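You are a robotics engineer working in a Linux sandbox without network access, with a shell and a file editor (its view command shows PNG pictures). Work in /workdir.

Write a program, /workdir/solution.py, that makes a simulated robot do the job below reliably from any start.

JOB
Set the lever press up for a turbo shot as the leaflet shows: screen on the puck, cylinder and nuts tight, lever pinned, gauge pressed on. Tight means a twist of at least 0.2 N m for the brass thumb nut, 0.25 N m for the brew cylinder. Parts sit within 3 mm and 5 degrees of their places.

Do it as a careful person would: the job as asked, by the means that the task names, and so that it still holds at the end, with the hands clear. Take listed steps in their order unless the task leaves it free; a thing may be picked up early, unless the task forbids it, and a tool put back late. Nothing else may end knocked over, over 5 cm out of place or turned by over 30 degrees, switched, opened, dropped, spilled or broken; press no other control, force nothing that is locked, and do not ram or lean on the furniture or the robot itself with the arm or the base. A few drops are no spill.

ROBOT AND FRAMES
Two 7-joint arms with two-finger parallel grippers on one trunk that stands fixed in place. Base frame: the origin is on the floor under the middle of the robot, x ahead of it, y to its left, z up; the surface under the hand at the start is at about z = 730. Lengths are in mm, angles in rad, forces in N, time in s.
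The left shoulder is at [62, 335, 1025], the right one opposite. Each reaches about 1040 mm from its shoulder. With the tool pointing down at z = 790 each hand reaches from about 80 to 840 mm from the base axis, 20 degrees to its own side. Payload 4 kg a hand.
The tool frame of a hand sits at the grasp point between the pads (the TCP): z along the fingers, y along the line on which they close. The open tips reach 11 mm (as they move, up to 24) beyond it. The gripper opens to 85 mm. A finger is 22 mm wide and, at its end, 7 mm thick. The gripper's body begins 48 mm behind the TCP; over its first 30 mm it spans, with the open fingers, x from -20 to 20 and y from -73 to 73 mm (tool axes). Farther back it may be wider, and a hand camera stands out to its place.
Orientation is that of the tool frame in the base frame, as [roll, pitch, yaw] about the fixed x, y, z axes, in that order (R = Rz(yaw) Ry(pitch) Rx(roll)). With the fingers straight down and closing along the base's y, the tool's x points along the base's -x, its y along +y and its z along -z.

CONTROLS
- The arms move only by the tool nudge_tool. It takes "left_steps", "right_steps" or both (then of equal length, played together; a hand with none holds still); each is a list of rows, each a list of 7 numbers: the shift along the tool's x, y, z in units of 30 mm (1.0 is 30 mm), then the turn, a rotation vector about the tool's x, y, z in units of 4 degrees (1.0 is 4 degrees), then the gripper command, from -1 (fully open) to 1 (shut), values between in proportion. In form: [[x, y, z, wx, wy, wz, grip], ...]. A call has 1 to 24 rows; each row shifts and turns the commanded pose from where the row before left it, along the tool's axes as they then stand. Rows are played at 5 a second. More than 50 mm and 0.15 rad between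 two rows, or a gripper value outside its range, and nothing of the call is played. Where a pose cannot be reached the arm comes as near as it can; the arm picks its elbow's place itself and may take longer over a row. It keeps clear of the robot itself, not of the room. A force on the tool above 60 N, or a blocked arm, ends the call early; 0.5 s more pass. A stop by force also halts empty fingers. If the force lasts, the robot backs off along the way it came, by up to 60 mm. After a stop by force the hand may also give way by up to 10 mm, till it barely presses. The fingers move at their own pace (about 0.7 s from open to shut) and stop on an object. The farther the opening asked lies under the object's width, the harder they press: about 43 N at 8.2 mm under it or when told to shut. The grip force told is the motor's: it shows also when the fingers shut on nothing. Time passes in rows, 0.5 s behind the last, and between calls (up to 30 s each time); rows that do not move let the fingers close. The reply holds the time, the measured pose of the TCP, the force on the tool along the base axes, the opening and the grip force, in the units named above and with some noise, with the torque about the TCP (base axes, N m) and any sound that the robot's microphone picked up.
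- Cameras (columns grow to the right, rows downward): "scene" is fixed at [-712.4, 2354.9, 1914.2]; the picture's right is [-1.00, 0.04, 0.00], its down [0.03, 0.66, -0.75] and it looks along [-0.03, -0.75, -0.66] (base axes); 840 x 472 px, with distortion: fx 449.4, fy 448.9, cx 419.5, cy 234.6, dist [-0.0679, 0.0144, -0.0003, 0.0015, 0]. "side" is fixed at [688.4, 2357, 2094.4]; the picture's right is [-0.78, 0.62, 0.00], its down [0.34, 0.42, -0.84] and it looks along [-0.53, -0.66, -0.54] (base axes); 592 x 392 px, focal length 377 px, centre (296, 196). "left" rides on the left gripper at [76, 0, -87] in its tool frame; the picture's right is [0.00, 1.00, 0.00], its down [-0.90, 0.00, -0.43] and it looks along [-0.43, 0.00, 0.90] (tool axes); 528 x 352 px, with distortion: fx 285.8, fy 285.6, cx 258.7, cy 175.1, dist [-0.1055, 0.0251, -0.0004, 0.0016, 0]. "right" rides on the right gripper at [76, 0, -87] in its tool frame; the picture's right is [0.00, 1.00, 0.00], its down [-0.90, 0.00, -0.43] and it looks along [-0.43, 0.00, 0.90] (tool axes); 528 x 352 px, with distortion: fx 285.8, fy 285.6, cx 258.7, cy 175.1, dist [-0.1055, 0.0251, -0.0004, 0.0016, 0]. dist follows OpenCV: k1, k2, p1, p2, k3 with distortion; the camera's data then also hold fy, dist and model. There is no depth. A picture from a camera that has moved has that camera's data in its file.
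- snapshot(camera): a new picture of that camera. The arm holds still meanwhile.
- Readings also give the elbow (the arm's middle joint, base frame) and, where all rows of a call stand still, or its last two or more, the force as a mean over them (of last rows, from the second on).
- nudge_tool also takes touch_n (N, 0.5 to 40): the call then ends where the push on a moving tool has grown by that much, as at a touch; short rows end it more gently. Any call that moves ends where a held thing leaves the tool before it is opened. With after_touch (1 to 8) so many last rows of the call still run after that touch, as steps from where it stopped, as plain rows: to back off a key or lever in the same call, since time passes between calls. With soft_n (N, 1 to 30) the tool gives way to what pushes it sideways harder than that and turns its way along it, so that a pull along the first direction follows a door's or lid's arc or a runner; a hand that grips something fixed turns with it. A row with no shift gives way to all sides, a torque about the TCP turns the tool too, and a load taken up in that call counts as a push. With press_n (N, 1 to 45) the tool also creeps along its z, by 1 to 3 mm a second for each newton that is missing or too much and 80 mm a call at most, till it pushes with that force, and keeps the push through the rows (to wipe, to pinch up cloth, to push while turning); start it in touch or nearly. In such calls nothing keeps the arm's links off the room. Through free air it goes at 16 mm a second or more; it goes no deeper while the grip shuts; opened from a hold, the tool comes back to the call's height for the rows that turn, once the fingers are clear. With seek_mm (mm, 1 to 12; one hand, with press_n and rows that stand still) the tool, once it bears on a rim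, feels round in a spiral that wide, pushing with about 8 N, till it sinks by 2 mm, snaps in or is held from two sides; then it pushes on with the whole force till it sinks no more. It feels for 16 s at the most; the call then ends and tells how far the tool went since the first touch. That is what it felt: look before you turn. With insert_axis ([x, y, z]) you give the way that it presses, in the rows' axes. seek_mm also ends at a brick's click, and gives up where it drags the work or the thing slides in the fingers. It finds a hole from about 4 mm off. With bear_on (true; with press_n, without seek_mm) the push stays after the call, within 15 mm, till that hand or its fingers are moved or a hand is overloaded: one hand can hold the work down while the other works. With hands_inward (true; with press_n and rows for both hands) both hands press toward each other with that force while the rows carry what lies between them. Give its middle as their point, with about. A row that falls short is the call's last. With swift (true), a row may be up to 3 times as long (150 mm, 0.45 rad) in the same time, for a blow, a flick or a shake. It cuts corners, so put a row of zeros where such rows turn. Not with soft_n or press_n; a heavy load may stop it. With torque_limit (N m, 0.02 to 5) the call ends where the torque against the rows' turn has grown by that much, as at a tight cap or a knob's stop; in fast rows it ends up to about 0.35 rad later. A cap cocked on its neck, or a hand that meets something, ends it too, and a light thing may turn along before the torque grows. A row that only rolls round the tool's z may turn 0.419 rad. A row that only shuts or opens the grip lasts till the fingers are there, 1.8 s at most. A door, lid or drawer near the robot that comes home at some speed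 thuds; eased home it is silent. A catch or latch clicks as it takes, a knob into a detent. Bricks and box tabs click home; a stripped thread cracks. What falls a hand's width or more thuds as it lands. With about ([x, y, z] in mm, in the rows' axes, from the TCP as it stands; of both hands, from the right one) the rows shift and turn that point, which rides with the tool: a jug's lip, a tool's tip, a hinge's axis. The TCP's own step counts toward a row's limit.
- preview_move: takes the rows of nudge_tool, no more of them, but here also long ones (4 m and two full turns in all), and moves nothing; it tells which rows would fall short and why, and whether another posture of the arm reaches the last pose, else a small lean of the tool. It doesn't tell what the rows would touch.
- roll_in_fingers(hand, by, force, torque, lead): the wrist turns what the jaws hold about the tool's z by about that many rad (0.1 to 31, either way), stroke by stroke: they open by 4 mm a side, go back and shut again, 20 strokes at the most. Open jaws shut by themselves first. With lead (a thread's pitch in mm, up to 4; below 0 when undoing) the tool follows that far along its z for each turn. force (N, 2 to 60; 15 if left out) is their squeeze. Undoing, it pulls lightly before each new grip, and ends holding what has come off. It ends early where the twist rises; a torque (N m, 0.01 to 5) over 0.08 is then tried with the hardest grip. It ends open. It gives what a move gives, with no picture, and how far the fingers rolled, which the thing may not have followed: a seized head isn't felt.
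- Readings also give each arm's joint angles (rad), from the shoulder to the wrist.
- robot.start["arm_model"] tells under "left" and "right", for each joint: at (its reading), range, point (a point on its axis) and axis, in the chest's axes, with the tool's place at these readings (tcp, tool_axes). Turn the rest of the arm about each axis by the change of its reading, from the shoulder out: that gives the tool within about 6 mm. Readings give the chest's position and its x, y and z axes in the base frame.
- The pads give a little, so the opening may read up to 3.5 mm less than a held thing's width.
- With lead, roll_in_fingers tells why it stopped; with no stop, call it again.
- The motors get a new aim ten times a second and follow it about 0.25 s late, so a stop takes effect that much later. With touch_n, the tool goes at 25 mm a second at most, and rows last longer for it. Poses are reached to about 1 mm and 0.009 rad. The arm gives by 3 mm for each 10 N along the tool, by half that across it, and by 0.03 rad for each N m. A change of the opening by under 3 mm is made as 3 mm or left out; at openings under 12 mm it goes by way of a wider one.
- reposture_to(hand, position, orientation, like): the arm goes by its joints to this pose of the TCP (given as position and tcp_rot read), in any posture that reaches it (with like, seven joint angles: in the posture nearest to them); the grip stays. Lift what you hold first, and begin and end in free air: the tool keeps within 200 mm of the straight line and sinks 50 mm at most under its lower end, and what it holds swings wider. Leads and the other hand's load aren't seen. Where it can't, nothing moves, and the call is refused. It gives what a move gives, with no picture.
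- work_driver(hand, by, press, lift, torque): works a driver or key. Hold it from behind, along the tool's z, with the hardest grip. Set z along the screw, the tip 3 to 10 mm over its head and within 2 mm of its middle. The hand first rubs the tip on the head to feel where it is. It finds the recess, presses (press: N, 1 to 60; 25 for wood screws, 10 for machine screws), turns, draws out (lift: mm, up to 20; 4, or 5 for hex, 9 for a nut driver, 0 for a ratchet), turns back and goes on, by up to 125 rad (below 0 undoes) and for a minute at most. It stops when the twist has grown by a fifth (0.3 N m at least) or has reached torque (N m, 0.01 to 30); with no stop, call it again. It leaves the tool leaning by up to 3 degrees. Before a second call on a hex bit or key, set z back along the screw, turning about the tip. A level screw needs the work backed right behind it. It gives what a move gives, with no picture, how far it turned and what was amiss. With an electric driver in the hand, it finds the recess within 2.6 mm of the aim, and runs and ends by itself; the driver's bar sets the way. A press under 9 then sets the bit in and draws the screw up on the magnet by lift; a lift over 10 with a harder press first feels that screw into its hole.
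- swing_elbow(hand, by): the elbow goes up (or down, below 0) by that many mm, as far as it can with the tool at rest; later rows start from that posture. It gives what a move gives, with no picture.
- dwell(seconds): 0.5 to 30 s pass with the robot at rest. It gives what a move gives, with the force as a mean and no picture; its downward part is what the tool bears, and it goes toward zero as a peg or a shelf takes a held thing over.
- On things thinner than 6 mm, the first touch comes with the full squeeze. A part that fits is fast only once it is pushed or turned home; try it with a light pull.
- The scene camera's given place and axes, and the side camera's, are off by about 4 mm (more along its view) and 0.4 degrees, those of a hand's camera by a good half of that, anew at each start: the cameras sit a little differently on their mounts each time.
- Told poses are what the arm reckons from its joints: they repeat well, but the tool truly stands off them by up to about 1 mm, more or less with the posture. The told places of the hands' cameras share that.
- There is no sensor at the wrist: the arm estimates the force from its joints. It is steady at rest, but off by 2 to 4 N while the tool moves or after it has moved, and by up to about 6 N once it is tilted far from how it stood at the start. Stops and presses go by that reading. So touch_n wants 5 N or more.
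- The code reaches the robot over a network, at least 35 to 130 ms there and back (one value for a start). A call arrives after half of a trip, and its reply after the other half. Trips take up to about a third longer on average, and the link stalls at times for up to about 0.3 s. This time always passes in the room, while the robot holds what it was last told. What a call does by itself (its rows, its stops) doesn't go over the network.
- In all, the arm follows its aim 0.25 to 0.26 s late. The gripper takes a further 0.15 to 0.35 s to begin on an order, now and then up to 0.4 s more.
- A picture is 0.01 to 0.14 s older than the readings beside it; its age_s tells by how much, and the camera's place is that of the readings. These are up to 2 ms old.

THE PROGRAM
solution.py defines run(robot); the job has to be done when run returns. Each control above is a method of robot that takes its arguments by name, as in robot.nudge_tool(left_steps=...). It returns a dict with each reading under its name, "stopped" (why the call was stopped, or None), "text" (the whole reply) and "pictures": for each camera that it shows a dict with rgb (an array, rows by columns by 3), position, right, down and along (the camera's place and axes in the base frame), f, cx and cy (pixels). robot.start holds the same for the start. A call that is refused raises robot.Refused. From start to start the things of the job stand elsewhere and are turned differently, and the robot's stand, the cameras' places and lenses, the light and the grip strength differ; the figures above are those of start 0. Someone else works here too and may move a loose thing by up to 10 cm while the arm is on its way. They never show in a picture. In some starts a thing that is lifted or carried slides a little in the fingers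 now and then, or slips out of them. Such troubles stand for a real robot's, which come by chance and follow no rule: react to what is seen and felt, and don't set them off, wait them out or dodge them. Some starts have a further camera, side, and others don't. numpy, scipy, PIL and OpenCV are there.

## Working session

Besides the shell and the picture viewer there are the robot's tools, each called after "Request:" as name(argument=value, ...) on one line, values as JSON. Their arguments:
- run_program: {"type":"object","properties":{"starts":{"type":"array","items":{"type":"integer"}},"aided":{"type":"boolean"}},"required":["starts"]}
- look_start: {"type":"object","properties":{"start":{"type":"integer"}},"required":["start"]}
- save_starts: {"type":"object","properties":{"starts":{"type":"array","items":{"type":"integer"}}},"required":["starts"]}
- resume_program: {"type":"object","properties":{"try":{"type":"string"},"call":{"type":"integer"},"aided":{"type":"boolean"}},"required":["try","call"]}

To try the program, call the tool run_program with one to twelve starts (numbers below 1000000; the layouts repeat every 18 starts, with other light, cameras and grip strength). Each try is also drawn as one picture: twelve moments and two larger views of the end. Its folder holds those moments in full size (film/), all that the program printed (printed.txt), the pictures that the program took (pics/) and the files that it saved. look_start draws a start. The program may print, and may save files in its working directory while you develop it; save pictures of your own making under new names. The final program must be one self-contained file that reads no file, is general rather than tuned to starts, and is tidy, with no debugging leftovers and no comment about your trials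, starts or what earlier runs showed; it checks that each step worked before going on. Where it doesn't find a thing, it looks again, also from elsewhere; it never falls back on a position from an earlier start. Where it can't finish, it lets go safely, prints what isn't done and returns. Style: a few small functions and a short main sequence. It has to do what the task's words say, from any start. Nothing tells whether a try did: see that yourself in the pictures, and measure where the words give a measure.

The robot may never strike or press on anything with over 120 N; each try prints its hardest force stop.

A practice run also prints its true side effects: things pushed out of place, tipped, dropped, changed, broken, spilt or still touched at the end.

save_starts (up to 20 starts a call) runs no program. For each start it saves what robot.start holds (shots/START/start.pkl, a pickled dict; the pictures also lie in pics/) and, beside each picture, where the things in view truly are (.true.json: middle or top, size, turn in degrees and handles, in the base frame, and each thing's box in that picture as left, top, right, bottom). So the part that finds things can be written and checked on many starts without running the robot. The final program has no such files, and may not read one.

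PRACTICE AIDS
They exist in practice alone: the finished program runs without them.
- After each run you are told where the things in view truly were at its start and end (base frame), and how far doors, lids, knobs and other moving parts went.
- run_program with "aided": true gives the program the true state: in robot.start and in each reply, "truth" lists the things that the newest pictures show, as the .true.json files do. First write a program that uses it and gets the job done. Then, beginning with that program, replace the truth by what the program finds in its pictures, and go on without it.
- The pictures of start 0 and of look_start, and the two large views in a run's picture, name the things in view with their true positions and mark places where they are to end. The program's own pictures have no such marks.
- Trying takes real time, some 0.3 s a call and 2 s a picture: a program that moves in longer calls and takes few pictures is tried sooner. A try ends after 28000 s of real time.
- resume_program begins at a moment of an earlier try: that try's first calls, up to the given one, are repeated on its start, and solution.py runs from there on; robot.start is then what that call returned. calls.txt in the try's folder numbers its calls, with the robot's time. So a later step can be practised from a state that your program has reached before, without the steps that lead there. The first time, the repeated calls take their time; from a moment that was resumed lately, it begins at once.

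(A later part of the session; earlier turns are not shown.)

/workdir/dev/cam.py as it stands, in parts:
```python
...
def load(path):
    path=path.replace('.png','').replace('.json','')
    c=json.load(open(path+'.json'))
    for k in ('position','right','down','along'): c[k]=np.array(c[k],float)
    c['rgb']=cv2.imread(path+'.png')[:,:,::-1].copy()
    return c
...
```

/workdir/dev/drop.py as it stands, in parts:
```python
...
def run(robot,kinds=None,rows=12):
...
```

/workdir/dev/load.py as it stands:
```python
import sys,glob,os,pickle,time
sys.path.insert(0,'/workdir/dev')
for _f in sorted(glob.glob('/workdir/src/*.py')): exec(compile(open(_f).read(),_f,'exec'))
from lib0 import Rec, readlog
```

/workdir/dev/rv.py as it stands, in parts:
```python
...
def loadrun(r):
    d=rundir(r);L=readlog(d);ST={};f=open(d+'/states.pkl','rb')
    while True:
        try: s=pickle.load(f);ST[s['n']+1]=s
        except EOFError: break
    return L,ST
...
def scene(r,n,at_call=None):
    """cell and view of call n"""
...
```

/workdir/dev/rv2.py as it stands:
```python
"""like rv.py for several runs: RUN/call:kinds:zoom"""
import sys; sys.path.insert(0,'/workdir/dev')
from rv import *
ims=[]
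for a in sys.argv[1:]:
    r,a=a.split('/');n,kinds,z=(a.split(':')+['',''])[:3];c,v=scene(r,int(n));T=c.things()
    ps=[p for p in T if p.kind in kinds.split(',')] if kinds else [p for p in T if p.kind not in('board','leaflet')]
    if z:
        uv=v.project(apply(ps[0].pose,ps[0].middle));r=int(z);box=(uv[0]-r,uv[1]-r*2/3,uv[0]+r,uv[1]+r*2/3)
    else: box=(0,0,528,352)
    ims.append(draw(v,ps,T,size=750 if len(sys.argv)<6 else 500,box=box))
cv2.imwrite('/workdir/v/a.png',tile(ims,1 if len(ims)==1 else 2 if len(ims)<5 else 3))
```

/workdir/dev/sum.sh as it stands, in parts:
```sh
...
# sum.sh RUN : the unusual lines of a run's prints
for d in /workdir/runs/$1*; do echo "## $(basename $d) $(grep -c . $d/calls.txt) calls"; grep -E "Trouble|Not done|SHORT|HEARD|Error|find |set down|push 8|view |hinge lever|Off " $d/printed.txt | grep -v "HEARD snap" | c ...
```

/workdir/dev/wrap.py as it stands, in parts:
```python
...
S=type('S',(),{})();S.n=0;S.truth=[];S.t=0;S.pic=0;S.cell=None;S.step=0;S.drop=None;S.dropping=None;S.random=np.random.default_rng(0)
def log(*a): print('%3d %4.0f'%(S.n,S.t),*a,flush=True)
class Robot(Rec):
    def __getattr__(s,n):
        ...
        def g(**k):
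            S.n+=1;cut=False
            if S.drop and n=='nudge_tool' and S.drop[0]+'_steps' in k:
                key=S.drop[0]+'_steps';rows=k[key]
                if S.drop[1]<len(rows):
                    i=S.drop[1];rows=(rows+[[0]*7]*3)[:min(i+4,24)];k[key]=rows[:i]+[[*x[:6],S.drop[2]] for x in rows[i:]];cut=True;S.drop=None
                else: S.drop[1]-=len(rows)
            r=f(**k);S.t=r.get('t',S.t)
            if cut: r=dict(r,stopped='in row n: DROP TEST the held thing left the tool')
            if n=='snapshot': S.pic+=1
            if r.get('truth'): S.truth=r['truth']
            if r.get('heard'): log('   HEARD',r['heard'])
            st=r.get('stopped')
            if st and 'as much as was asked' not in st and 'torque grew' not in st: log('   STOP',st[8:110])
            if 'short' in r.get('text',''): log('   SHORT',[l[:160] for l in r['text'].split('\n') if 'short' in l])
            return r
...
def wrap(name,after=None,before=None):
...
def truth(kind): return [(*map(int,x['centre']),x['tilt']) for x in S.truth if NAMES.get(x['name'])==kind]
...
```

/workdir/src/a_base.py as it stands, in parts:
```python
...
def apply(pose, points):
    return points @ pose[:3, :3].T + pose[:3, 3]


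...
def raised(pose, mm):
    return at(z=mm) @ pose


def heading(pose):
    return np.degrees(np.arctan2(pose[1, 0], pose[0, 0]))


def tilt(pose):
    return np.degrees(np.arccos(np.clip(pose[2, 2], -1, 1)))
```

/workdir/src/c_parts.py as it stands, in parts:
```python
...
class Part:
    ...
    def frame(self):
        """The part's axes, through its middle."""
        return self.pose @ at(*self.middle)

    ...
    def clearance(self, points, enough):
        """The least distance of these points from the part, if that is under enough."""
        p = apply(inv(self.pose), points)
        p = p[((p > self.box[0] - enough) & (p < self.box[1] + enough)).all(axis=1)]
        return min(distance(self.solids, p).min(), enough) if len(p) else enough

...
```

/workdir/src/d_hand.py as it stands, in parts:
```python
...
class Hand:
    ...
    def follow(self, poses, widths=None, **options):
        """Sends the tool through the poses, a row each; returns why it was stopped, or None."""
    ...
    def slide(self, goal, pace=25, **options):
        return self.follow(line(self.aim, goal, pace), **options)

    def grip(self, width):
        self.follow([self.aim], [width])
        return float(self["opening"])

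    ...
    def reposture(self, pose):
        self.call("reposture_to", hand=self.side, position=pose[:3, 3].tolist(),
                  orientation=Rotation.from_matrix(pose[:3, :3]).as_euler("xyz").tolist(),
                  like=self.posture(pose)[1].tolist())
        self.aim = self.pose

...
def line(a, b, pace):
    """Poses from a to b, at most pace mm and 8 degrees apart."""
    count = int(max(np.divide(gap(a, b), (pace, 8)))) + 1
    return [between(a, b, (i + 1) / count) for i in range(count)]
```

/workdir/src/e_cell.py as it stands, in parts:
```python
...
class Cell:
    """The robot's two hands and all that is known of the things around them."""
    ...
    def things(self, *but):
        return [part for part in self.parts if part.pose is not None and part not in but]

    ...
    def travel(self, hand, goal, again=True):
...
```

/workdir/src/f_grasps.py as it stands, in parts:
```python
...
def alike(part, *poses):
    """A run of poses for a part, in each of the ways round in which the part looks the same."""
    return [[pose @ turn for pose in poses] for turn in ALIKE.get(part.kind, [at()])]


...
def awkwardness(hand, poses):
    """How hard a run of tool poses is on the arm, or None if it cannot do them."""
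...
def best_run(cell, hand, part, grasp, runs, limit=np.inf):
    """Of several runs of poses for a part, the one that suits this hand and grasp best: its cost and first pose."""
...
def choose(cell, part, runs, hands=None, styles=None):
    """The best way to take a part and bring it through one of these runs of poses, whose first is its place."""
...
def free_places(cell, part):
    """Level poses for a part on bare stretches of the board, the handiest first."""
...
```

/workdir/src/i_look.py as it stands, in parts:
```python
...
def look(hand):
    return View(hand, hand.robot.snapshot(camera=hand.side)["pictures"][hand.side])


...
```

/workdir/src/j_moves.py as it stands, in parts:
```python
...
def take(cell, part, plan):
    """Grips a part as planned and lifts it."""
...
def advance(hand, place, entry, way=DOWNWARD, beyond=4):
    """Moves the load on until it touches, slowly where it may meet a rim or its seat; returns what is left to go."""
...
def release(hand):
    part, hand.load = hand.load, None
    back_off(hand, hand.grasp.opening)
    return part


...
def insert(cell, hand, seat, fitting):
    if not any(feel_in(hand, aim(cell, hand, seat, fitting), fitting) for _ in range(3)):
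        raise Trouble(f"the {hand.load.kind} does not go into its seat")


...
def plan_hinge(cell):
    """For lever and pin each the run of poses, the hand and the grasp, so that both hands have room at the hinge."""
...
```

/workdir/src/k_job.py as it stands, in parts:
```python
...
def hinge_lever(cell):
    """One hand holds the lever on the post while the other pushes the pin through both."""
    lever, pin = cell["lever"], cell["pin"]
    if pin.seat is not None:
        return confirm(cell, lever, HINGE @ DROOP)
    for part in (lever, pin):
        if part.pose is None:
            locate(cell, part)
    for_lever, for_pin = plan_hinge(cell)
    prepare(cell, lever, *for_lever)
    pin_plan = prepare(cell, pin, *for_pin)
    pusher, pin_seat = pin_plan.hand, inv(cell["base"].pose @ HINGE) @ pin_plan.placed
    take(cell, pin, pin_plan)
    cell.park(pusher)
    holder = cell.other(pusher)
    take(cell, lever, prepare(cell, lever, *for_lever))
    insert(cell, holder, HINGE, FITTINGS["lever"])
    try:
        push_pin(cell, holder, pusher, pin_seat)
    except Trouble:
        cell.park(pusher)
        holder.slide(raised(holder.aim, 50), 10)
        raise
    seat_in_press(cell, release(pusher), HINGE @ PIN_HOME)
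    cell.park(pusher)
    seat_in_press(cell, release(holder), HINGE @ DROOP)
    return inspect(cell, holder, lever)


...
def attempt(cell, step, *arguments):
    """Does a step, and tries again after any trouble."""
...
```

```bash
cd /workdir
sed -i "s/print('\\\\n'\*3,' '\*2000,res)/print(res)/" dev/drop.py
cat > dev/dsum.py <<'E'
"""dsum.py RUN [all]: condensed story of each failed (or all) fetch of a drop test"""
import sys,glob,re
for d in sorted(glob.glob(f'/workdir/runs/{sys.argv[1]}*')):
    blocks=open(d+'/printed.txt').read().split('=====')
    for b in blocks[1:]:
        if 'RESULT' not in b: continue
        ok=re.search(r'RESULT (\w+) (\w+)',b)
        if len(sys.argv)>2 and sys.argv[2]!='all' and ok[1] not in sys.argv[2].split(','): continue
        if ok[2]=='True' and len(sys.argv)<3: continue
        print('##',d[-11:],ok[1],ok[2]);seen=set()
        for l in b.split('\n'):
            if re.search('Trouble|find |Error|SHORT|STOP|set down',l) and 'DROP TEST' not in l and not('slipped' in l and not seen):
                l=re.sub(r'find \d+s missing','find',re.sub(r'^ *(\d+) +\d+ ',r'\1 ',l)).replace('Trouble: ','! ').replace("'",'');k=re.sub(r'^\d+ ','',l)
                k=re.sub(r'\d\b','',k)
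                if k not in seen: print('  ',l[:150])
                seen.add(k)
E
python3 dev/dsum.py 037 | cut -c1-150 | head -210
```

```text
## 037_start45 gauge False
   112 find [] [(gauge, 649, -410, 741, 0)] true [[(648, -416, 744, 38)]]
   ! the fingers missed the gauge.
   150 find []  true []
   ! no hand can take the gauge as it lies.
   157 find [gauge] [] true [[(658, -410, 750, 90)]]
   185 find [gauge]  true [[(658, -410, 750, 90)]]
   ! the gauge is nowhere to be seen.
## 037_start45 pin False
   265 find [] [(pin, 407, 180, 761, 90)] true [[(407, 180, 761, 90)]]
   ! no hand can take the pin as it lies.
   293 find [gauge]  true [[(658, -410, 750, 90)]]
   328 find []  true []
## 037_start45 cylinder False
   356 find [cylinder] [] true [[(570, 79, 796, 98)]]
   384 find [cylinder, gauge]  true [[(570, 79, 796, 98)], [(658, -410, 750, 90)]]
   ! the cylinder is nowhere to be seen.
## 037_start45 scale False
   594 find [] [(scale, 447, 165, 759, 26)] true [[(446, 164, 760, 27)]]
   ! no hand can take the scale as it lies.
   622 find [cylinder, gauge]  true [[(570, 79, 796, 98)], [(658, -410, 750, 90)]]
## 037_start45 lever False
   ! no hand can take the lever as it lies.
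   816 find [] [(lever, 711, -120, 741, 12)] true [[(712, -122, 741, 158)]]
   ! there is no room to grip the lever.
   849 find [cylinder, gauge]  true [[(570, 79, 796, 98)], [(658, -410, 750, 90)]]
   884 find [cylinder]  true [[(570, 79, 796, 98)]]
## 037_start45 screen False
   942 find [] [(screen, 469, -171, 741, 0)] true [[(470, -171, 741, 180)]]
   ! no hand can take the screen as it lies.
   970 find [cylinder]  true [[(570, 79, 796, 98)]]
   1006 find [cylinder, gauge]  true [[(570, 79, 796, 98)], [(658, -410, 750, 90)]]
## 037_start46 pin False
   189 find [pin]  true [[(323, 86, 748, 0)]]
   ! the pin is nowhere to be seen.
   245 find []  true []
   ! no hand can take the pin as it lies.
   280 find [] [(pin, 321, 87, 748, 0)] true [[(323, 86, 748, 0)]]
   ! the pin slipped out of the fingers.
   318 find [pin]  true [[(178, 5, 54, 45)]]
## 037_start46 screen False
   335 find [] [(screen, 349, -420, 731, 0)] true [[(349, -420, 731, 180)]]
   ! no hand can take the screen as it lies.
   363 find [pin]  true [[(178, 5, 54, 45)]]
   370 find [] [(screen, 348, -419, 731, 0)] true [[(349, -420, 731, 180)]]
## 037_start46 bridge False
   794 find [] [(bridge, 494, 181, 810, 4)] true [[(496, 189, 811, 10)]]
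   ! there is no place to put down the bridge.
## 037_start46 lever False
   ! there is no place to put down the bridge.
## 037_start46 cylinder False
   ! there is no place to put down the bridge.
## 037_start46 basket False
   ! there is no place to put down the bridge.
## 037_start46 nut False
   ! there is no place to put down the bridge.
## 037_start47 nut False
   145 find [nut] [] true [[(721, 472, 744, 140)]]
   173 find []  true []
   ! the nut is not where it was.
   ! the nut lies differently than it seemed.
   ! the fingers missed the nut.
## 037_start47 lever False
   248 find [] [(lever, 545, -130, 753, 33)] true [[(545, -132, 752, 145)]]
   ! no hand can take the lever as it lies.
   276 find []  true []
## 037_start47 bridge False
   338 find [] [(bridge, 516, 94, 801, 66)] true [[(604, 123, 759, 115)]]
   ! no hand can take the bridge as it lies.
   366 find []  true []
   401 find [bridge]  true [[(604, 123, 759, 115)]]
   ! the bridge is nowhere to be seen.
## 037_start47 pin False
   ! no hand can take the pin as it lies.
   547 find [] [(pin, 652, 77, 737, 0)] true [[(653, 76, 738, 140)]]
   575 find []  true []
   610 find [bridge]  true [[(604, 123, 759, 115)]]
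## 037_start47 screen False
   742 find [] [(screen, 473, -181, 741, 0)] true [[(473, -181, 741, 180)]]
   ! no hand can take the screen as it lies.
   770 find [bridge]  true [[(598, 162, 774, 100)]]
## 037_start48 cylinder False
   121 find [cylinder] [] true [[(435, -147, 807, 116)]]
   149 find [cylinder]  true [[(435, -147, 807, 116)]]
   ! the cylinder is nowhere to be seen.
## 037_start48 pin False
   297 find [pin] [] true [[(526, 36, 772, 113)]]
   325 find [cylinder, pin]  true [[(435, -147, 807, 116)], [(526, 36, 772, 113)]]
   ! the pin is nowhere to be seen.
## 037_start48 piston False
   503 find [] [(piston, 475, -405, 751, 110)] true [[(475, -406, 751, 110)]]
   ! no hand can take the piston as it lies.
   531 find [pin]  true [[(526, 36, 772, 113)]]
   538 find [] [(piston, 475, -405, 753, 106)] true [[(475, -406, 751, 110)]]
   ! there is no room to grip the piston.
   571 find [pin]  true [[]]
## 037_start48 pillar False
   588 find [pillar] [] true [[(464, 128, 819, 0), (567, 338, 795, 0)]]
   616 find [pillar, pin]  true [[(464, 128, 819, 0), (567, 338, 795, 0)], [(526, 36, 772, 113)]]
   ! the pillar is nowhere to be seen.
## 037_start48 scale False
   792 find [] [(scale, 635, 201, 746, 152)] true [[(448, 21, 775, 5)]]
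   ! no hand can take the scale as it lies.
   820 find [pillar, pin]  true [[(464, 128, 819, 0), (567, 338, 795, 0)], [(526, 36, 772, 113)]]
   827 find [] [(scale, 639, 216, 737, 180)] true [[(448, 21, 775, 5)]]
   862 find [] [(scale, 640, 214, 737, 180)] true [[(448, 21, 775, 5)]]
## 037_start48 lever None
   ValueError: matmul: Input operand 0 does not have enough dimensions (has 0, gufunc core with signature (n?,k),(k,m?)->(n?,m?) requires 1)
## 037_start48 screen False
   880 find [] [(screen, 286, -475, 731, 0)] true [[(286, -476, 731, 180)]]
   ! no hand can take the screen as it lies.
   908 find [pillar, pin]  true [[(464, 128, 819, 0), (567, 338, 795, 0)], [(526, 36, 772, 113)]]
   943 find [pillar, pin]  true [[(464, 128, 819, 0), (567, 338, 795, 0)], []]
## 037_start48 gauge False
   ! the fingers missed the gauge.
   967 find [] [(gauge, 482, -288, 751, 0)] true [[(482, -288, 751, 0)]]
   ! the gauge slipped out of the fingers.
   1005 find [pillar, pin]  true [[(464, 128, 819, 0), (567, 338, 795, 0)], [(526, 36, 772, 113)]]
   ! no hand can take the gauge as it lies.
   1013 find [] [(gauge, 414, -119, 751, 180)] true [[(414, -119, 751, 180)]]
   1041 find [pillar, gauge, pin]  true [[(464, 128, 819, 0), (567, 338, 795, 0)], [(414, -119, 751, 180)], [(526, 36, 772, 113)]]
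   ! the gauge is nowhere to be seen.
## 037_start49 scale False
   234 find [] [(scale, 587, -46, 735, 180)] true [[(364, 202, 771, 0)]]
   ! no hand can take the scale as it lies.
   262 find []  true []
   270 find [] [(scale, 215, 137, 750, 36)] true [[(364, 202, 771, 0)]]
   305 find [scale] [] true [[(364, 202, 771, 0)]]
## 037_start49 glass False
   ! the glass is not where it was.
   412 find [] [(glass, 282, 405, 771, 0)] true [[(283, 405, 771, 0)]]
   ! the glass slipped out of the fingers.
   450 find []  true []
   ! the fingers missed the glass.
   469 find [] [(glass, 298, 347, 767, 95)] true [[(297, 347, 767, 95)]]
## 037_start49 pin False
   582 find [pin] [] true [[(207, 102, 54, 90)]]
   610 find [pin]  true [[]]
   ! the pin is nowhere to be seen.
   645 find [pin] [] true [[]]
   708 find [] [(pin, 241, 346, 749, 14)] true [[]]
   ! the pin is not where it was.
## 037_start49 screen False
   800 find [] [(screen, 378, -249, 741, 0)] true [[(378, -249, 741, 180)]]
   ! no hand can take the screen as it lies.
   828 find [basket, pin]  true [[(357, -29, 767, 52)], []]
## 037_start50 gauge False
   81 find [gauge] [] true [[(548, -276, 760, 90)]]
   109 find [gauge]  true [[(548, -276, 760, 90)]]
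   ! the gauge is nowhere to be seen.
## 037_start50 portafilter False
   285 find [portafilter] [] true [[(420, -345, 762, 180)]]
   313 find [piston, gauge]  true [[(497, -504, 783, 0)], [(547, -278, 760, 90)]]
   ! no hand can take the portafilter as it lies.
   341 find [screen, gauge]  true [[(423, -432, 752, 153)], [(547, -278, 760, 90)]]
   349 find [] [(portafilter, 420, -343, 762, 180)] true [[(420, -345, 762, 180)]]
## 037_start50 piston False
   434 find [] [(piston, 425, -503, 758, 98)] true [[(425, -504, 758, 98)]]
   ! the right hand did not arrive (None).
   469 set down piston [ 424. -269.  783.]
   ! the piston is not where it was.
## 037_start50 screen False
   ! no hand can take the screen as it lies.
   738 find [] [(screen, 435, -436, 741, 0)] true [[(436, -436, 741, 180)]]
   766 find []  true []
## 037_start50 nut False
   ! no hand can take the nut as it lies.
   882 find [] [(nut, 635, 131, 747, 0)] true [[(634, 131, 747, 0), (630, 42, 747, 0)]]
   910 find []  true []
```

```bash
cd /workdir; for f in runs/03[2-7]*/printed.txt; do grep -B3 -A1 "left the tool\|slipped" $f | grep -v "^--" | awk -v f=$(dirname $f | cut -c6-) '/DROP TEST/{skip=1} {l[NR]=$0} /slipped/{ if(!skip){print "## " f; for(i=NR-4;i<NR;i++) if(l[i]~/took|STOP|HEARD|DROP|load/) print substr(l[i],1,90); print}; skip=0}'; done; echo; for f in runs/03[2-7]*/printed.txt; do grep -H -A1 "not where it was" $f | grep -v "^--" | cut -c6-140; done | head -50
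```

```text
## 034_start21
109  250 took w=16.0
110  251    HEARD thud
110  251    STOP in row 6 (right hand): the held thing left the tool; the commanded pose i
Trouble: the bridge slipped out of the fingers.
## 035_start42
 58  148 took w=47.7
 59  150    STOP in row 5 (left hand): the held thing left the tool; the commanded pose is
Trouble: the glass slipped out of the fingers.
## 035_start44
399  945 took w=15.6
400  947    HEARD thud
400  947    STOP in row 10 (left hand): the held thing left the tool; the commanded pose i
Trouble: the pin slipped out of the fingers.
## 037_start48
 38   94    STOP in row 4 (left hand): the held thing left the tool; the commanded pose is
Trouble: the pillar slipped out of the fingers.
## 037_start48
1122 2574    STOP in row 4 (right hand): the held thing left the tool; the commanded pose 
Trouble: the nut slipped out of the fingers.

034_start18/printed.txt:Trouble: the lever is not where it was.
034_start18/printed.txt-404  986    SHORT ['left hand out of reach, approached as far as the arm can: row 11 (row 11: the arm would mee
034_start20/printed.txt:Trouble: the portafilter is not where it was.
034_start20/printed.txt-335  823 find 2s missing [] [('portafilter', 442, -266, 762, 0)]
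034_start21/printed.txt:Trouble: the pin is not where it was.
034_start21/printed.txt-410  924 find 6s missing [] [('pin', 326, -83, 761, 90)]
035_start36/printed.txt:Trouble: the glass is not where it was.
035_start36/printed.txt- 59  149 find 1s missing [] [('glass', 284, 374, 771, 0)]
037_start45/printed.txt:Trouble: the bridge is not where it was.
037_start45/printed.txt-562 1248 find 49s missing ['cylinder', 'gauge']  true [[(570, 79, 796, 98)], [(658, -410, 750, 90)]]
037_start46/printed.txt:Trouble: the scale is not where it was.
037_start46/printed.txt-146  297 find 46s missing ['pin']  true [[(323, 86, 748, 0)]]
037_start47/printed.txt:Trouble: the nut is not where it was.
037_start47/printed.txt-206  390 find 24s missing []  true []
037_start49/printed.txt:Trouble: the glass is not where it was.
037_start49/printed.txt-412  878 find 0s missing [] [('glass', 282, 405, 771, 0)] true [[(283, 405, 771, 0)]]
037_start49/printed.txt:Trouble: the pin is not where it was.
037_start49/printed.txt-711 1523 RESULT pin False
037_start50/printed.txt:Trouble: the piston is not where it was.
037_start50/printed.txt-473 1070 RESULT piston False
037_start50/printed.txt:Trouble: the lever is not where it was.
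037_start50/printed.txt-624 1342 find 83s missing ['lever', 'gauge']  true [[(506, -267, 778, 16)], [(521, -256, 751, 180)]]
```

```bash
cd /workdir; cat > dev/why.py <<'E'
"""why.py RUN/call:kind ... : which grasps could take the part as it was known at the first look after that call"""
import sys; sys.path.insert(0,'/workdir/dev')
from rv import *
def cellat(r,n,kind):
    L,ST=loadrun(r);ok=lambda m:all(p[1] is not None for p in ST[m]['parts'] if p[0]==kind)
    m=next((m for m in sorted(ST) if m>=n and ok(m)),None) or max(m for m in ST if ok(m))
    c,v=scene(r,m)
    for h in c.hands: h.reading=dict(h.reading);h.reading[h.side+'_position']=h.home[:3,3].tolist();h.reading[h.side+'_tcp_rot']=Rotation.from_matrix(h.home[:3,:3]).as_euler('xyz').tolist();h.aim=h.home;h.load=None
    return c,m
if __name__=='__main__':
  for a in sys.argv[1:]:
    r,a=a.split('/');n,kind=a.split(':');c,m=cellat(r,int(n),kind)
    for p in [p for p in c.parts if p.kind==kind]:
        print('##',r,m,kind,p.frame[:3,3].round(),'tilt %.0f'%tilt(p.pose),'near',[(t.kind,round(d)) for t in c.things(p,c['board']) if (d:=t.clearance(apply(p.pose,p.points),60))<60])
        for name,G in (('G',GRASPS[kind]),('R',REGRASPS[kind])):
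            out=[]
            for g in G:
                best=None
                for h in c.hands:
                    for (pose,) in alike(p,p.pose):
                        T=[pose@g.pose,pose@g.pose@at(z=-HOVER)]
                        if awkwardness(h,T) is not None:
                            room=c.clearance(h,T,g.opening,[p],8);best=room if best is None else max(best,room)
                out.append('-' if best is None else '%.1f'%best)
            print(name,' '.join(out))
E
sed -n 1,3p runs/037_start45/printed.txt | cut -c1-200; grep -n -A6 "fetch lever" runs/037_start45/printed.txt | cut -c1-160;  grep -A6 "fetch pin" runs/037_start46/printed.txt | cut -c1-160; grep -A5 "fetch nut" runs/037_start50/printed.txt | cut -c1-160; grep -A12 "fetch gauge" runs/037_start48/printed.txt | cut -c1-160;  grep -A25 "fetch glass" runs/037_start49/printed.txt | cut -c1-160; ulimit -v 3000000; timeout 500 python3 dev/why.py 037_start45/780:lever 037_start46/246:pin 037_start50/870:nut
```

```text
  2   13 ===== 0 get_ready pics 0 cpu 0
 30   49 find 51s missing []  true []
 30   49 ===== 1 fetch pillar pics 12 cpu 53
190:809 1789 ===== 11 fetch lever pics 290 cpu 973
191-809 1789 hinge lever right [100.  -0.  17.] 0.9 pin cost 0.3 lean 30 room 56 cpu 1.0
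192-Trouble: no hand can take the lever as it lies.
193-816 1802 find 12s missing [] [('lever', 711, -120, 741, 12)] true [[(712, -122, 741, 158)]]
194-816 1802 hinge lever right [100.  -0.  17.] 0.9 pin cost 0.3 lean 30 room 56 cpu 0.9
195-820 1823 examine lever m=0.48 d=1.6/10.6 e=(-0.8 2.0 -1.6) y+0.1 t22/158
196-Trouble: there is no room to grip the lever.
161  356 ===== 4 fetch pin pics 50 cpu 128
189  397 find 46s missing ['pin']  true [[(323, 86, 748, 0)]]
Trouble: the pin is nowhere to be seen.
217  464 find 50s missing ['pin']  true [[(323, 86, 748, 0)]]
Trouble: the pin is nowhere to be seen.
245  533 find 57s missing []  true []
245  533 hinge lever left [90. -0. 16.] 1.0 pin cost 0.3 lean 45 room 29 cpu 1.1
667 1464 ===== 10 fetch nut pics 216 cpu 685
667 1464 plan nut left cost 2.43 lean 0 cpu 0.2
671 1471 examine nut m=0.69 d=2.0/2.2 e=(1.3 0.8 0.5) t29/30
675 1478 took w=27.7
675 1478 DROP nut at row 2
676 1480    HEARD thud
--
874 1859 ===== 15 fetch nut pics 280 cpu 845
Trouble: no hand can take the nut as it lies.
882 1872 find 0s missing [] [('nut', 635, 131, 747, 0)] true [[(634, 131, 747, 0), (630, 42, 747, 0)]]
Trouble: no hand can take the nut as it lies.
910 1910 find 56s missing []  true []
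Trouble: no hand can take the nut as it lies.
950 2206 ===== 11 fetch gauge pics 367 cpu 1700
950 2206 plan gauge right cost 0.37 lean 0 cpu 0.1
954 2217 examine gauge m=0.74 d=1.4/2.0 e=(0.3 -0.4 0.0) y-0.0 t0/0
Trouble: the fingers missed the gauge.
967 2236 find 0s missing [] [('gauge', 482, -288, 751, 0)] true [[(482, -288, 751, 0)]]
967 2236 plan gauge right cost 0.33 lean 0 cpu 0.5
971 2244 examine gauge m=0.72 d=0.7/4.0 e=(0.4 -0.2 0.0) y+3.0 t0/0
975 2252 took w=39.6
975 2252 DROP gauge at row 10
976 2256    HEARD thud
976 2256    STOP : DROP TEST the held thing left the tool
Trouble: the gauge slipped out of the fingers.
1005 2300 find 79s missing ['pillar', 'pin']  true [[(464, 128, 819, 0), (567, 338, 795, 0)], [(526, 36, 772, 113)]]
400  860 ===== 9 fetch glass pics 118 cpu 271
400  860 plan glass left cost 0.67 lean 15 cpu 0.2
Trouble: the glass is not where it was.
412  878 find 0s missing [] [('glass', 282, 405, 771, 0)] true [[(283, 405, 771, 0)]]
412  878 plan glass left cost 0.59 lean 15 cpu 0.7
416  885 examine glass m=0.49 d=1.7/0.0 e=(0.5 0.3 0.0) t0/0
420  892 took w=54.0
420  892 DROP glass at row 2
421  894    HEARD thud
421  894    STOP : DROP TEST the held thing left the tool
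Trouble: the glass slipped out of the fingers.
450  931 find 56s missing []  true []
450  931 plan glass right cost 5.08 lean 30 cpu 57.6
453  968 examine glass m=0.46 d=1.4/0.2 e=(0.1 -0.4 -0.4) t95/95
Trouble: the fingers missed the glass.
469  993 find 3s missing [] [('glass', 298, 347, 767, 95)] true [[(297, 347, 767, 95)]]
469  993 plan glass right cost 5.08 lean 30 cpu 3.9
472 1004 examine glass m=0.45 d=1.6/0.5 e=(-0.0 -0.4 -0.4) t95/95
Trouble: the fingers missed the glass.
506 1053 find 69s missing []  true []
510 1090 examine glass m=0.44 d=1.3/0.3 e=(-0.1 -0.3 -0.4) t95/95
Trouble: the fingers missed the glass.
524 1112 find 3s missing [] [('glass', 298, 347, 767, 95)] true [[(297, 347, 767, 95)]]
528 1123 examine glass m=0.44 d=1.0/0.7 e=(0.3 -0.3 -0.4) t95/95
Trouble: the fingers missed the glass.
532 1128 RESULT glass False
## 037_start45 781 lever [ 712. -119.  739.] tilt 15 near []
G -10.2 -10.4 -10.6 -11.1 -10.6 -10.2
R -7.5 -9.6 -9.9 -9.9 -9.8 -7.5 -9.9 -9.6 -9.8 -9.9 -7.4 -8.6 -8.9 -10.1 -10.1 -7.4 -8.9 -8.6 -10.1 -10.1 -15.0 - -15.0 -14.6 -14.9 -15.0 -15.0 - - -14.6 -0.4 -2.2 - -4.0 - -0.4 - -2.2 - -4.0 -14.8 - -15.0 - -19.5 -14.8 -15.0 -15.0 -19.5 - - - - - - - - - - - -7.2 -8.0 -8.3 -10.3 -10.2 -7.2 -8.3 -8.0 -10.2 -10.3
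## 037_start46 282 pin [321.  87. 748.] tilt 0 near [('base', 46), ('scale', 34)]
G 2.5 2.5
R 5.3 5.3 5.3 5.3 5.3 3.2 3.2 3.2 3.2 3.2 5.2 3.2 3.2 1.5 1.5 5.2 3.2 3.2 1.5 1.5
## 037_start50 869 nut [635. 131. 747.] tilt 0 near [('bridge', 60)]
G 3.6 5.1
R 8.0 8.0 6.8 6.8 4.7 4.7 2.2 -15.9
## 037_start50 869 nut [631.  42. 747.] tilt 0 near [('base', 31)]
G 3.6 5.1
R 8.0 8.0 6.8 6.8 4.7 4.7 -0.3 -15.9
```

```bash
cd /workdir; cat > /tmp/t1.py <<'E'
import sys; sys.path.insert(0,'/workdir/dev')
from why import *
c,m=cellat('037_start50',870,'nut');p=[q for q in c.parts if q.kind=='nut'][0]
for x in (100,-100):
    place=c['base'].pose@at(x,0,153);runs=alike(p,raised(place,1),raised(place,46))
    for h in c.hands:
        for g in GRASPS['nut']: print(x,h.side,best_run(c,h,p,g,runs)[0],best_run(c,h,p,g,alike(p,p.pose))[0],c.clearance(h,[runs[0][0]@g.pose],g.opening,[p]))
c,m=cellat('037_start46',246,'pin');p=c['pin'];a,b=plan_hinge(c);print(b[1][0].side,b[2][0],choose(c,p,*b))
h=b[1][0];print(best_run(c,h,p,b[2][0],b[0])[0],best_run(c,h,p,b[2][0],alike(p,p.pose))[0]);print(len(list(free_places(c,p))))
L,ST=loadrun('037_start49')
for n in range(453,458):
    name,k,x=L[n]
    if 'right_position' in x: print(n,x['right_position'],x['right_force'],x['right_opening'],x['stopped'])
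L,ST=loadrun('037_start48')
for n in range(954,959):
    name,k,x=L[n]
    if 'right_position' in x: print(n,x['right_position'],x['right_force'],x['right_opening'],x['stopped'])
E
ulimit -v 3000000; timeout 500 python3 /tmp/t1.py; grep -n snapshot runs/037_start45/calls.txt | awk '$1+0>815 && $1+0<825'; timeout 200 python3 dev/rv2.py 037_start45/818:lever:200 037_start45/820:lever:200 037_start49/453:glass:120 037_start48/954:gauge:120
```

```text
100 left inf 1.509562929868377 17.299999991587516
100 left inf 1.0028962601861988 15.299999991587402
100 right 0.007561015110704063 inf 17.299999991587516
100 right 0.007561015107757806 inf 15.299999991587402
-100 left 0.00770654902193282 1.509562929868377 17.29999999158746
-100 left 0.007706549021757669 1.0028962601861988 15.299999991587516
-100 right 0.01842929469630104 inf 17.29999999158746
-100 right 0.018429294693218908 inf 15.299999991587516
left Grasp(pose=array([[ -0.  ,  -1.  ,   0.  ,  -0.  ],
       [ -1.  ,   0.  ,   0.  , -19.5 ],
       [ -0.  ,   0.  ,  -1.  ,  18.17],
       [  0.  ,   0.  ,   0.  ,   1.  ]]), width=15.6, opening=29.6, cost=0.0) Plan(cost=np.float64(2.7885622064939617), hand=<load.Hand object at 0x7f084234a5d0>, grasp=Grasp(pose=array([[ -0.  ,  -1.  ,   0.  ,  -0.  ],
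       [ -1.  ,   0.  ,   0.  , -19.5 ],
       [ -0.  ,   0.  ,  -1.  ,  18.17],
       [  0.  ,   0.  ,   0.  ,   1.  ]]), width=15.6, opening=29.6, cost=0.0), taken=array([[  0.95,   0.31,   0.  , 321.37],
       [ -0.31,   0.95,   0.  ,  86.57],
       [ -0.  ,  -0.  ,   1.  , 747.8 ],
       [  0.  ,   0.  ,   0.  ,   1.  ]]), placed=array([[  0.48,  -0.3 ,  -0.83, 451.86],
       [  0.15,   0.95,  -0.26,  47.97],
       [  0.87,   0.  ,   0.5 , 980.  ],
       [  0.  ,   0.  ,   0.  ,   1.  ]]))
0.7835236299816662 2.0050385765122956
50
454 [311.1, 303.0, 791.2] [3.9, 1.2, 6.1] 67.2 None
455 [302.6, 323.6, 786.5] [0.1, 1.3, 3.6] 67.2 stopped in row 6 (right hand): the force on the tool changed by as much as was asked; the commanded pose now lies on the row's line, as far along as the tool got
456 [303.0, 323.7, 786.7] [0.0, 1.5, 3.8] 67.2 None
457 [316.2, 280.1, 807.8] [2.2, 0.8, 2.1] 67.2 None
955 [501.9, -359.3, 819.6] [1.9, -3.4, 2.0] 53.3 None
956 [501.3, -360.0, 769.1] [1.0, -2.7, 1.4] 53.3 None
957 [501.2, -360.0, 769.6] [1.3, -2.4, 0.7] 0.0 None
958 [501.2, -360.0, 769.6] [1.4, -2.5, 0.7] 53.3 None
818:818 1820.8 s snapshot
820:820 1823.4 s snapshot
823:823 1832.8 s snapshot
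```

View /workdir/v/a.png

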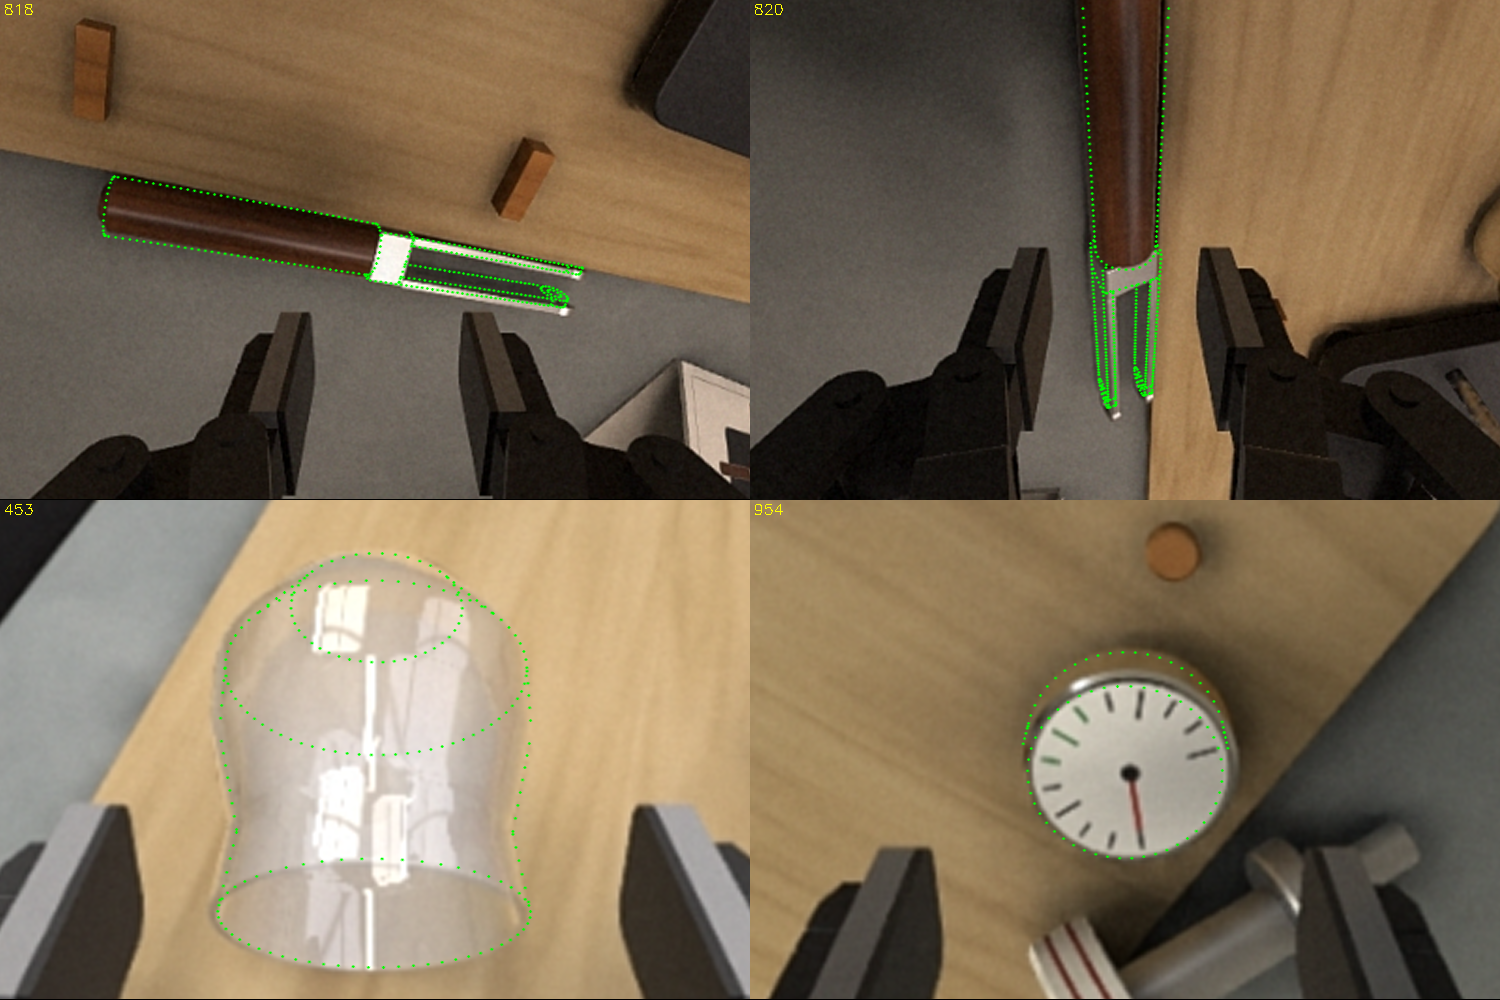

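```bash
cd /workdir; cat > dev/pinch.py <<'E'
import sys; sys.path.insert(0,'/workdir/dev')
import wrap
from wrap import P,S,log,np,at,raised,inv
def run(robot):
    robot=wrap.Robot(robot);S.states=open('states.pkl','wb')
    cell=P.Cell(robot)
    for h in reversed(cell.hands): h.reposture(h.home)
    P.attempt(cell,P.get_ready);p=cell['screen']
    print([x for x in S.truth if 'screen' in x['name']])
    plan=P.choose(cell,p,P.alike(p,raised(p.pose,30)),[cell.hands[1]]);P.take(cell,p,plan);h=plan.hand
    place=next(q for q in P.free_places(cell,p) if q[1,3]<-150)
    cell.travel(h,raised(place,40)@P.rz(P.heading(p.pose)-P.heading(place))@inv(h.hold));place=at(0,0,-40)@h.load.pose
    P.advance(h,place,3);P.release(h)
    for extra,w in ((-1.5,55),(0,55),(2,55),(5,55),(0,52),(10,55)):
        P.look(h);x=[x for x in S.truth if 'screen' in x['name']][0];log('screen',x['centre'],x['tilt'])
        hover=h.aim.copy();hover[:2,3]=x['centre'][:2];hover[2,3]=740+P.tip(w)+10;h.width=w;h.slide(hover)
        h.follow(P.line(h.aim,raised(h.aim,-16),1),touch_n=5);log('touch',h.pose[:3,3].round(1),h['force'],'tip z %.1f'%(h.pose[2,3]-P.tip(w)))
        h.follow([raised(h.aim,-extra)]);log('F',h['force']);o=h.grip(0);log('extra',extra,'opening',o,h['force'],h.pose[2,3])
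        h.slide(raised(h.aim,20),3);P.look(h);log('lifted',h['opening'],wrap.truth('screen'))
        if h['opening']>30: h.slide(raised(h.aim,-19+extra),3)
        h.grip(60);h.slide(raised(h.aim,50))
E
cat > solution.py <<'E'
import sys; sys.path.insert(0,'/workdir/dev')
from pinch import run
E
```

```text
(no output)
```

Request:
run_program(starts=[44], aided=true)

```text
start 44: the program crashed; ended at 94 s after 38 calls; force stops 0; side effects: lp screen is still touched; picture: runs/038_start44/film.png
truly, at the start (base frame, mm): press base middle [411.0, 6.0, 822.0], turned -89.0 degrees; slim scale middle [312.0, 190.0, 747.0], turned -89.0 degrees; shot glass middle [298.0, 332.0, 771.0], turned -111.0 degrees; walnut pillar middle [510.0, 382.0, 795.0], turned -89.0 degrees; walnut pillar middle [511.0, 320.0, 795.0], turned -89.0 degrees; red press bridge middle [421.0, 286.0, 805.0], turned -89.0 degrees; press portafilter middle [339.0, -170.0, 762.0], turned -89.0 degrees; tamped basket middle [296.0, -265.0, 752.0], turned -89.0 degrees; small puck screen middle [297.0, -357.0, 753.0], turned -89.0 degrees; press piston middle [546.0, -396.0, 783.0], turned 171.0 degrees; press lever middle [554.0, -203.0, 751.0], turned -114.0 degrees; brass thumb nut middle [518.0, 261.0, 747.0], turned -129.0 degrees; brass thumb nut middle [541.0, 118.0, 747.0], turned 157.0 degrees; brew cylinder middle [400.0, -283.0, 768.0], turned -14.0 degrees; pressure gauge middle [460.0, -413.0, 751.0], turned 141.0 degrees; press leaflet middle [729.0, 227.0, 863.0], turned -86.0 degrees
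truly, at the end (base frame, mm): press base middle [411.0, 6.0, 822.0], turned -89.0 degrees; slim scale middle [312.0, 190.0, 747.0], turned -89.0 degrees; shot glass middle [298.0, 332.0, 771.0], turned -111.0 degrees; walnut pillar middle [510.0, 382.0, 795.0], turned -89.0 degrees; walnut pillar middle [511.0, 320.0, 795.0], turned -89.0 degrees; red press bridge middle [421.0, 286.0, 805.0], turned -89.0 degrees; press portafilter middle [339.0, -170.0, 762.0], turned -89.0 degrees; tamped basket middle [296.0, -265.0, 752.0], turned -89.0 degrees; small puck screen middle [297.0, -357.0, 793.0], turned -90.0 degrees; press piston middle [546.0, -396.0, 783.0], turned 171.0 degrees; press lever middle [554.0, -203.0, 751.0], turned -114.0 degrees; hinge pin middle [296.0, 126.0, 748.0], turned -151.0 degrees; brass thumb nut middle [518.0, 261.0, 747.0], turned -129.0 degrees; brass thumb nut middle [541.0, 118.0, 747.0], turned 157.0 degrees; brew cylinder middle [400.0, -283.0, 768.0], turned -14.0 degrees; pressure gauge middle [460.0, -413.0, 751.0], turned 141.0 degrees
  2   14 ===== 0 get_ready pics 0 cpu 0
 30   51 find 32s missing []  true []
[{'name': 'small puck screen', 'centre': [297.0, -357.0, 753.0], 'size': [49.0, 49.0, 2.0], 'yaw': -89.0, 'tilt': 0, 'foot_top_z': [752.0, 754.0]}]
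 34   86 examine screen m=0.65 d=1.4/0.0 e=(-0.4 0.2 0.1) t0/0
 38   94 took w=48.8
Traceback (most recent call last):
  File "/workdir/dev/pinch.py", line 11, in run
    place=next(q for q in P.free_places(cell,p) if q[1,3]<-150)
StopIteration
```

```bash
cd /workdir; python3 - <<'E'
def sub(f,a,b):
    s=open(f).read();assert s.count(a)==1,(f,a,s.count(a));open(f,'w').write(s.replace(a,b))
sub('dev/pinch.py',"place=next(q for q in P.free_places(cell,p) if q[1,3]<-150)","place=at(380,-365,740)")
E
sed -i 's/plan=P.choose(cell,p,P.alike(p,raised(p.pose,30)),\[cell.hands\[1\]\])/plan=P.choose(cell,p,P.alike(p,raised(p.pose,30)),[cell.hands[1]])/' dev/pinch.py
```

```text
(no output)
```

Request:
run_program(starts=[44], aided=true)

```text
start 44: the program ran to its end; ended at 161 s after 96 calls; force stops 0; side effects: none; picture: runs/039_start44/film.png
truly, at the start (base frame, mm): press base middle [411.0, 6.0, 822.0], turned -89.0 degrees; slim scale middle [312.0, 190.0, 747.0], turned -89.0 degrees; shot glass middle [298.0, 332.0, 771.0], turned -111.0 degrees; walnut pillar middle [510.0, 382.0, 795.0], turned -89.0 degrees; walnut pillar middle [511.0, 320.0, 795.0], turned -89.0 degrees; red press bridge middle [421.0, 286.0, 805.0], turned -89.0 degrees; press portafilter middle [339.0, -170.0, 762.0], turned -89.0 degrees; tamped basket middle [296.0, -265.0, 752.0], turned -89.0 degrees; small puck screen middle [297.0, -357.0, 753.0], turned -89.0 degrees; press piston middle [546.0, -396.0, 783.0], turned 171.0 degrees; press lever middle [554.0, -203.0, 751.0], turned -114.0 degrees; brass thumb nut middle [518.0, 261.0, 747.0], turned -129.0 degrees; brass thumb nut middle [541.0, 118.0, 747.0], turned 157.0 degrees; brew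 cylinder middle [400.0, -283.0, 768.0], turned -14.0 degrees; pressure gauge middle [460.0, -413.0, 751.0], turned 141.0 degrees; press leaflet middle [729.0, 227.0, 863.0], turned -86.0 degrees
truly, at the end (base frame, mm): press base middle [411.0, 6.0, 822.0], turned -89.0 degrees; slim scale middle [312.0, 190.0, 747.0], turned -89.0 degrees; shot glass middle [298.0, 332.0, 771.0], turned -111.0 degrees; walnut pillar middle [510.0, 382.0, 795.0], turned -89.0 degrees; walnut pillar middle [511.0, 320.0, 795.0], turned -89.0 degrees; red press bridge middle [421.0, 286.0, 805.0], turned -89.0 degrees; press portafilter middle [339.0, -170.0, 762.0], turned -89.0 degrees; tamped basket middle [296.0, -265.0, 752.0], turned -89.0 degrees; small puck screen middle [381.0, -363.0, 741.0], turned -90.0 degrees; press piston middle [546.0, -396.0, 783.0], turned 171.0 degrees; press lever middle [554.0, -203.0, 751.0], turned -114.0 degrees; hinge pin middle [296.0, 126.0, 748.0], turned -151.0 degrees; brass thumb nut middle [518.0, 261.0, 747.0], turned -129.0 degrees; brass thumb nut middle [541.0, 118.0, 747.0], turned 157.0 degrees; brew cylinder middle [406.0, -275.0, 768.0], turned -20.0 degrees; pressure gauge middle [460.0, -413.0, 751.0], turned 141.0 degrees
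  2   13 ===== 0 get_ready pics 0 cpu 0
 30   50 find 53s missing []  true []
[{'name': 'small puck screen', 'centre': [297.0, -357.0, 753.0], 'size': [49.0, 49.0, 2.0], 'yaw': -89.0, 'tilt': 0, 'foot_top_z': [752.0, 754.0]}]
 34   86 examine screen m=0.62 d=2.4/0.0 e=(-1.1 -0.0 -0.6) t0/0
 38   94 took w=48.8
 40   97 advance left=13.6 xyz [-0.2 -0.3 13.6] F [-1. -2.  3.]
 43  100 screen [381.0, -366.0, 741.0] 0
 45  103 touch [ 381.5 -365.6  771. ] [-1.7 -1.7  3.5] tip z 751.2
 46  104 F [-1.  -2.1  0.8]
 47  105 extra -1.5 opening 0.0 [-0.4 -1.   1.1] 772.1
 49  107 lifted 0.0 [(381, -366, 741, 0)]
 52  110 screen [381.0, -366.0, 741.0] 0
 54  113 touch [ 380.1 -366.9  770.4] [-1.1  0.7  1.3] tip z 750.6
 55  114 F [-1.7  0.   1.8]
 56  116 extra 0 opening 0.0 [-2.1  2.2  0.4] 769.8
 58  118 lifted 0.0 [(381, -366, 741, 0)]
 61  121 screen [381.0, -366.0, 741.0] 0
 63  124 touch [ 381.  -366.5  770.6] [-1.5 -1.5  1.9] tip z 750.8
 64  124 F [-1.7 -1.5  4.4]
 65  126 extra 2 opening 0.0 [-1.1 -0.1  1. ] 768.3
 67  128 lifted 0.0 [(381, -366, 741, 0)]
 70  131 screen [381.0, -366.0, 741.0] 0
 72  134 touch [ 381.1 -366.2  770.7] [-0.8  0.2  1.9] tip z 750.9
 73  135 F [-2.6 -0.2 10.5]
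 74  136 extra 5 opening 0.0 [ 1.1 -0.6  4.8] 766.4
 75  137    STOP in row 3 (right hand): the held thing left the tool; the commanded pose is now the measured one
 76  137 lifted 0.0 [(381, -363, 741, 0)]
 79  140 screen [381.0, -363.0, 741.0] 0
 81  143 touch [ 381.  -362.8  771.8] [-1.3  0.3  4.1] tip z 751.4
 82  144 F [-1.2 -0.3  3.3]
 83  145 extra 0 opening 0.0 [-1.1 -0.6  2.9] 771.5
 85  147 lifted 0.0 [(381, -363, 741, 0)]
 88  150 screen [381.0, -363.0, 741.0] 0
 90  153 touch [ 380.4 -363.5  771.7] [-1.6 -2.1  2.8] tip z 751.9
 91  154 F [-6.5 -3.9 22.5]
 92  156 extra 10 opening 0.0 [ -3.8 -11.1  24.8] 770.4
 94  158 lifted 0.0 [(381, -363, 741, 0)]
```

```bash
cd /workdir; sed -i 's/at(380,-365,740)/at(330,-490,730)/; s/hover\[2,3\]=740/hover[2,3]=730/' dev/pinch.py
```

```text
(no output)
```

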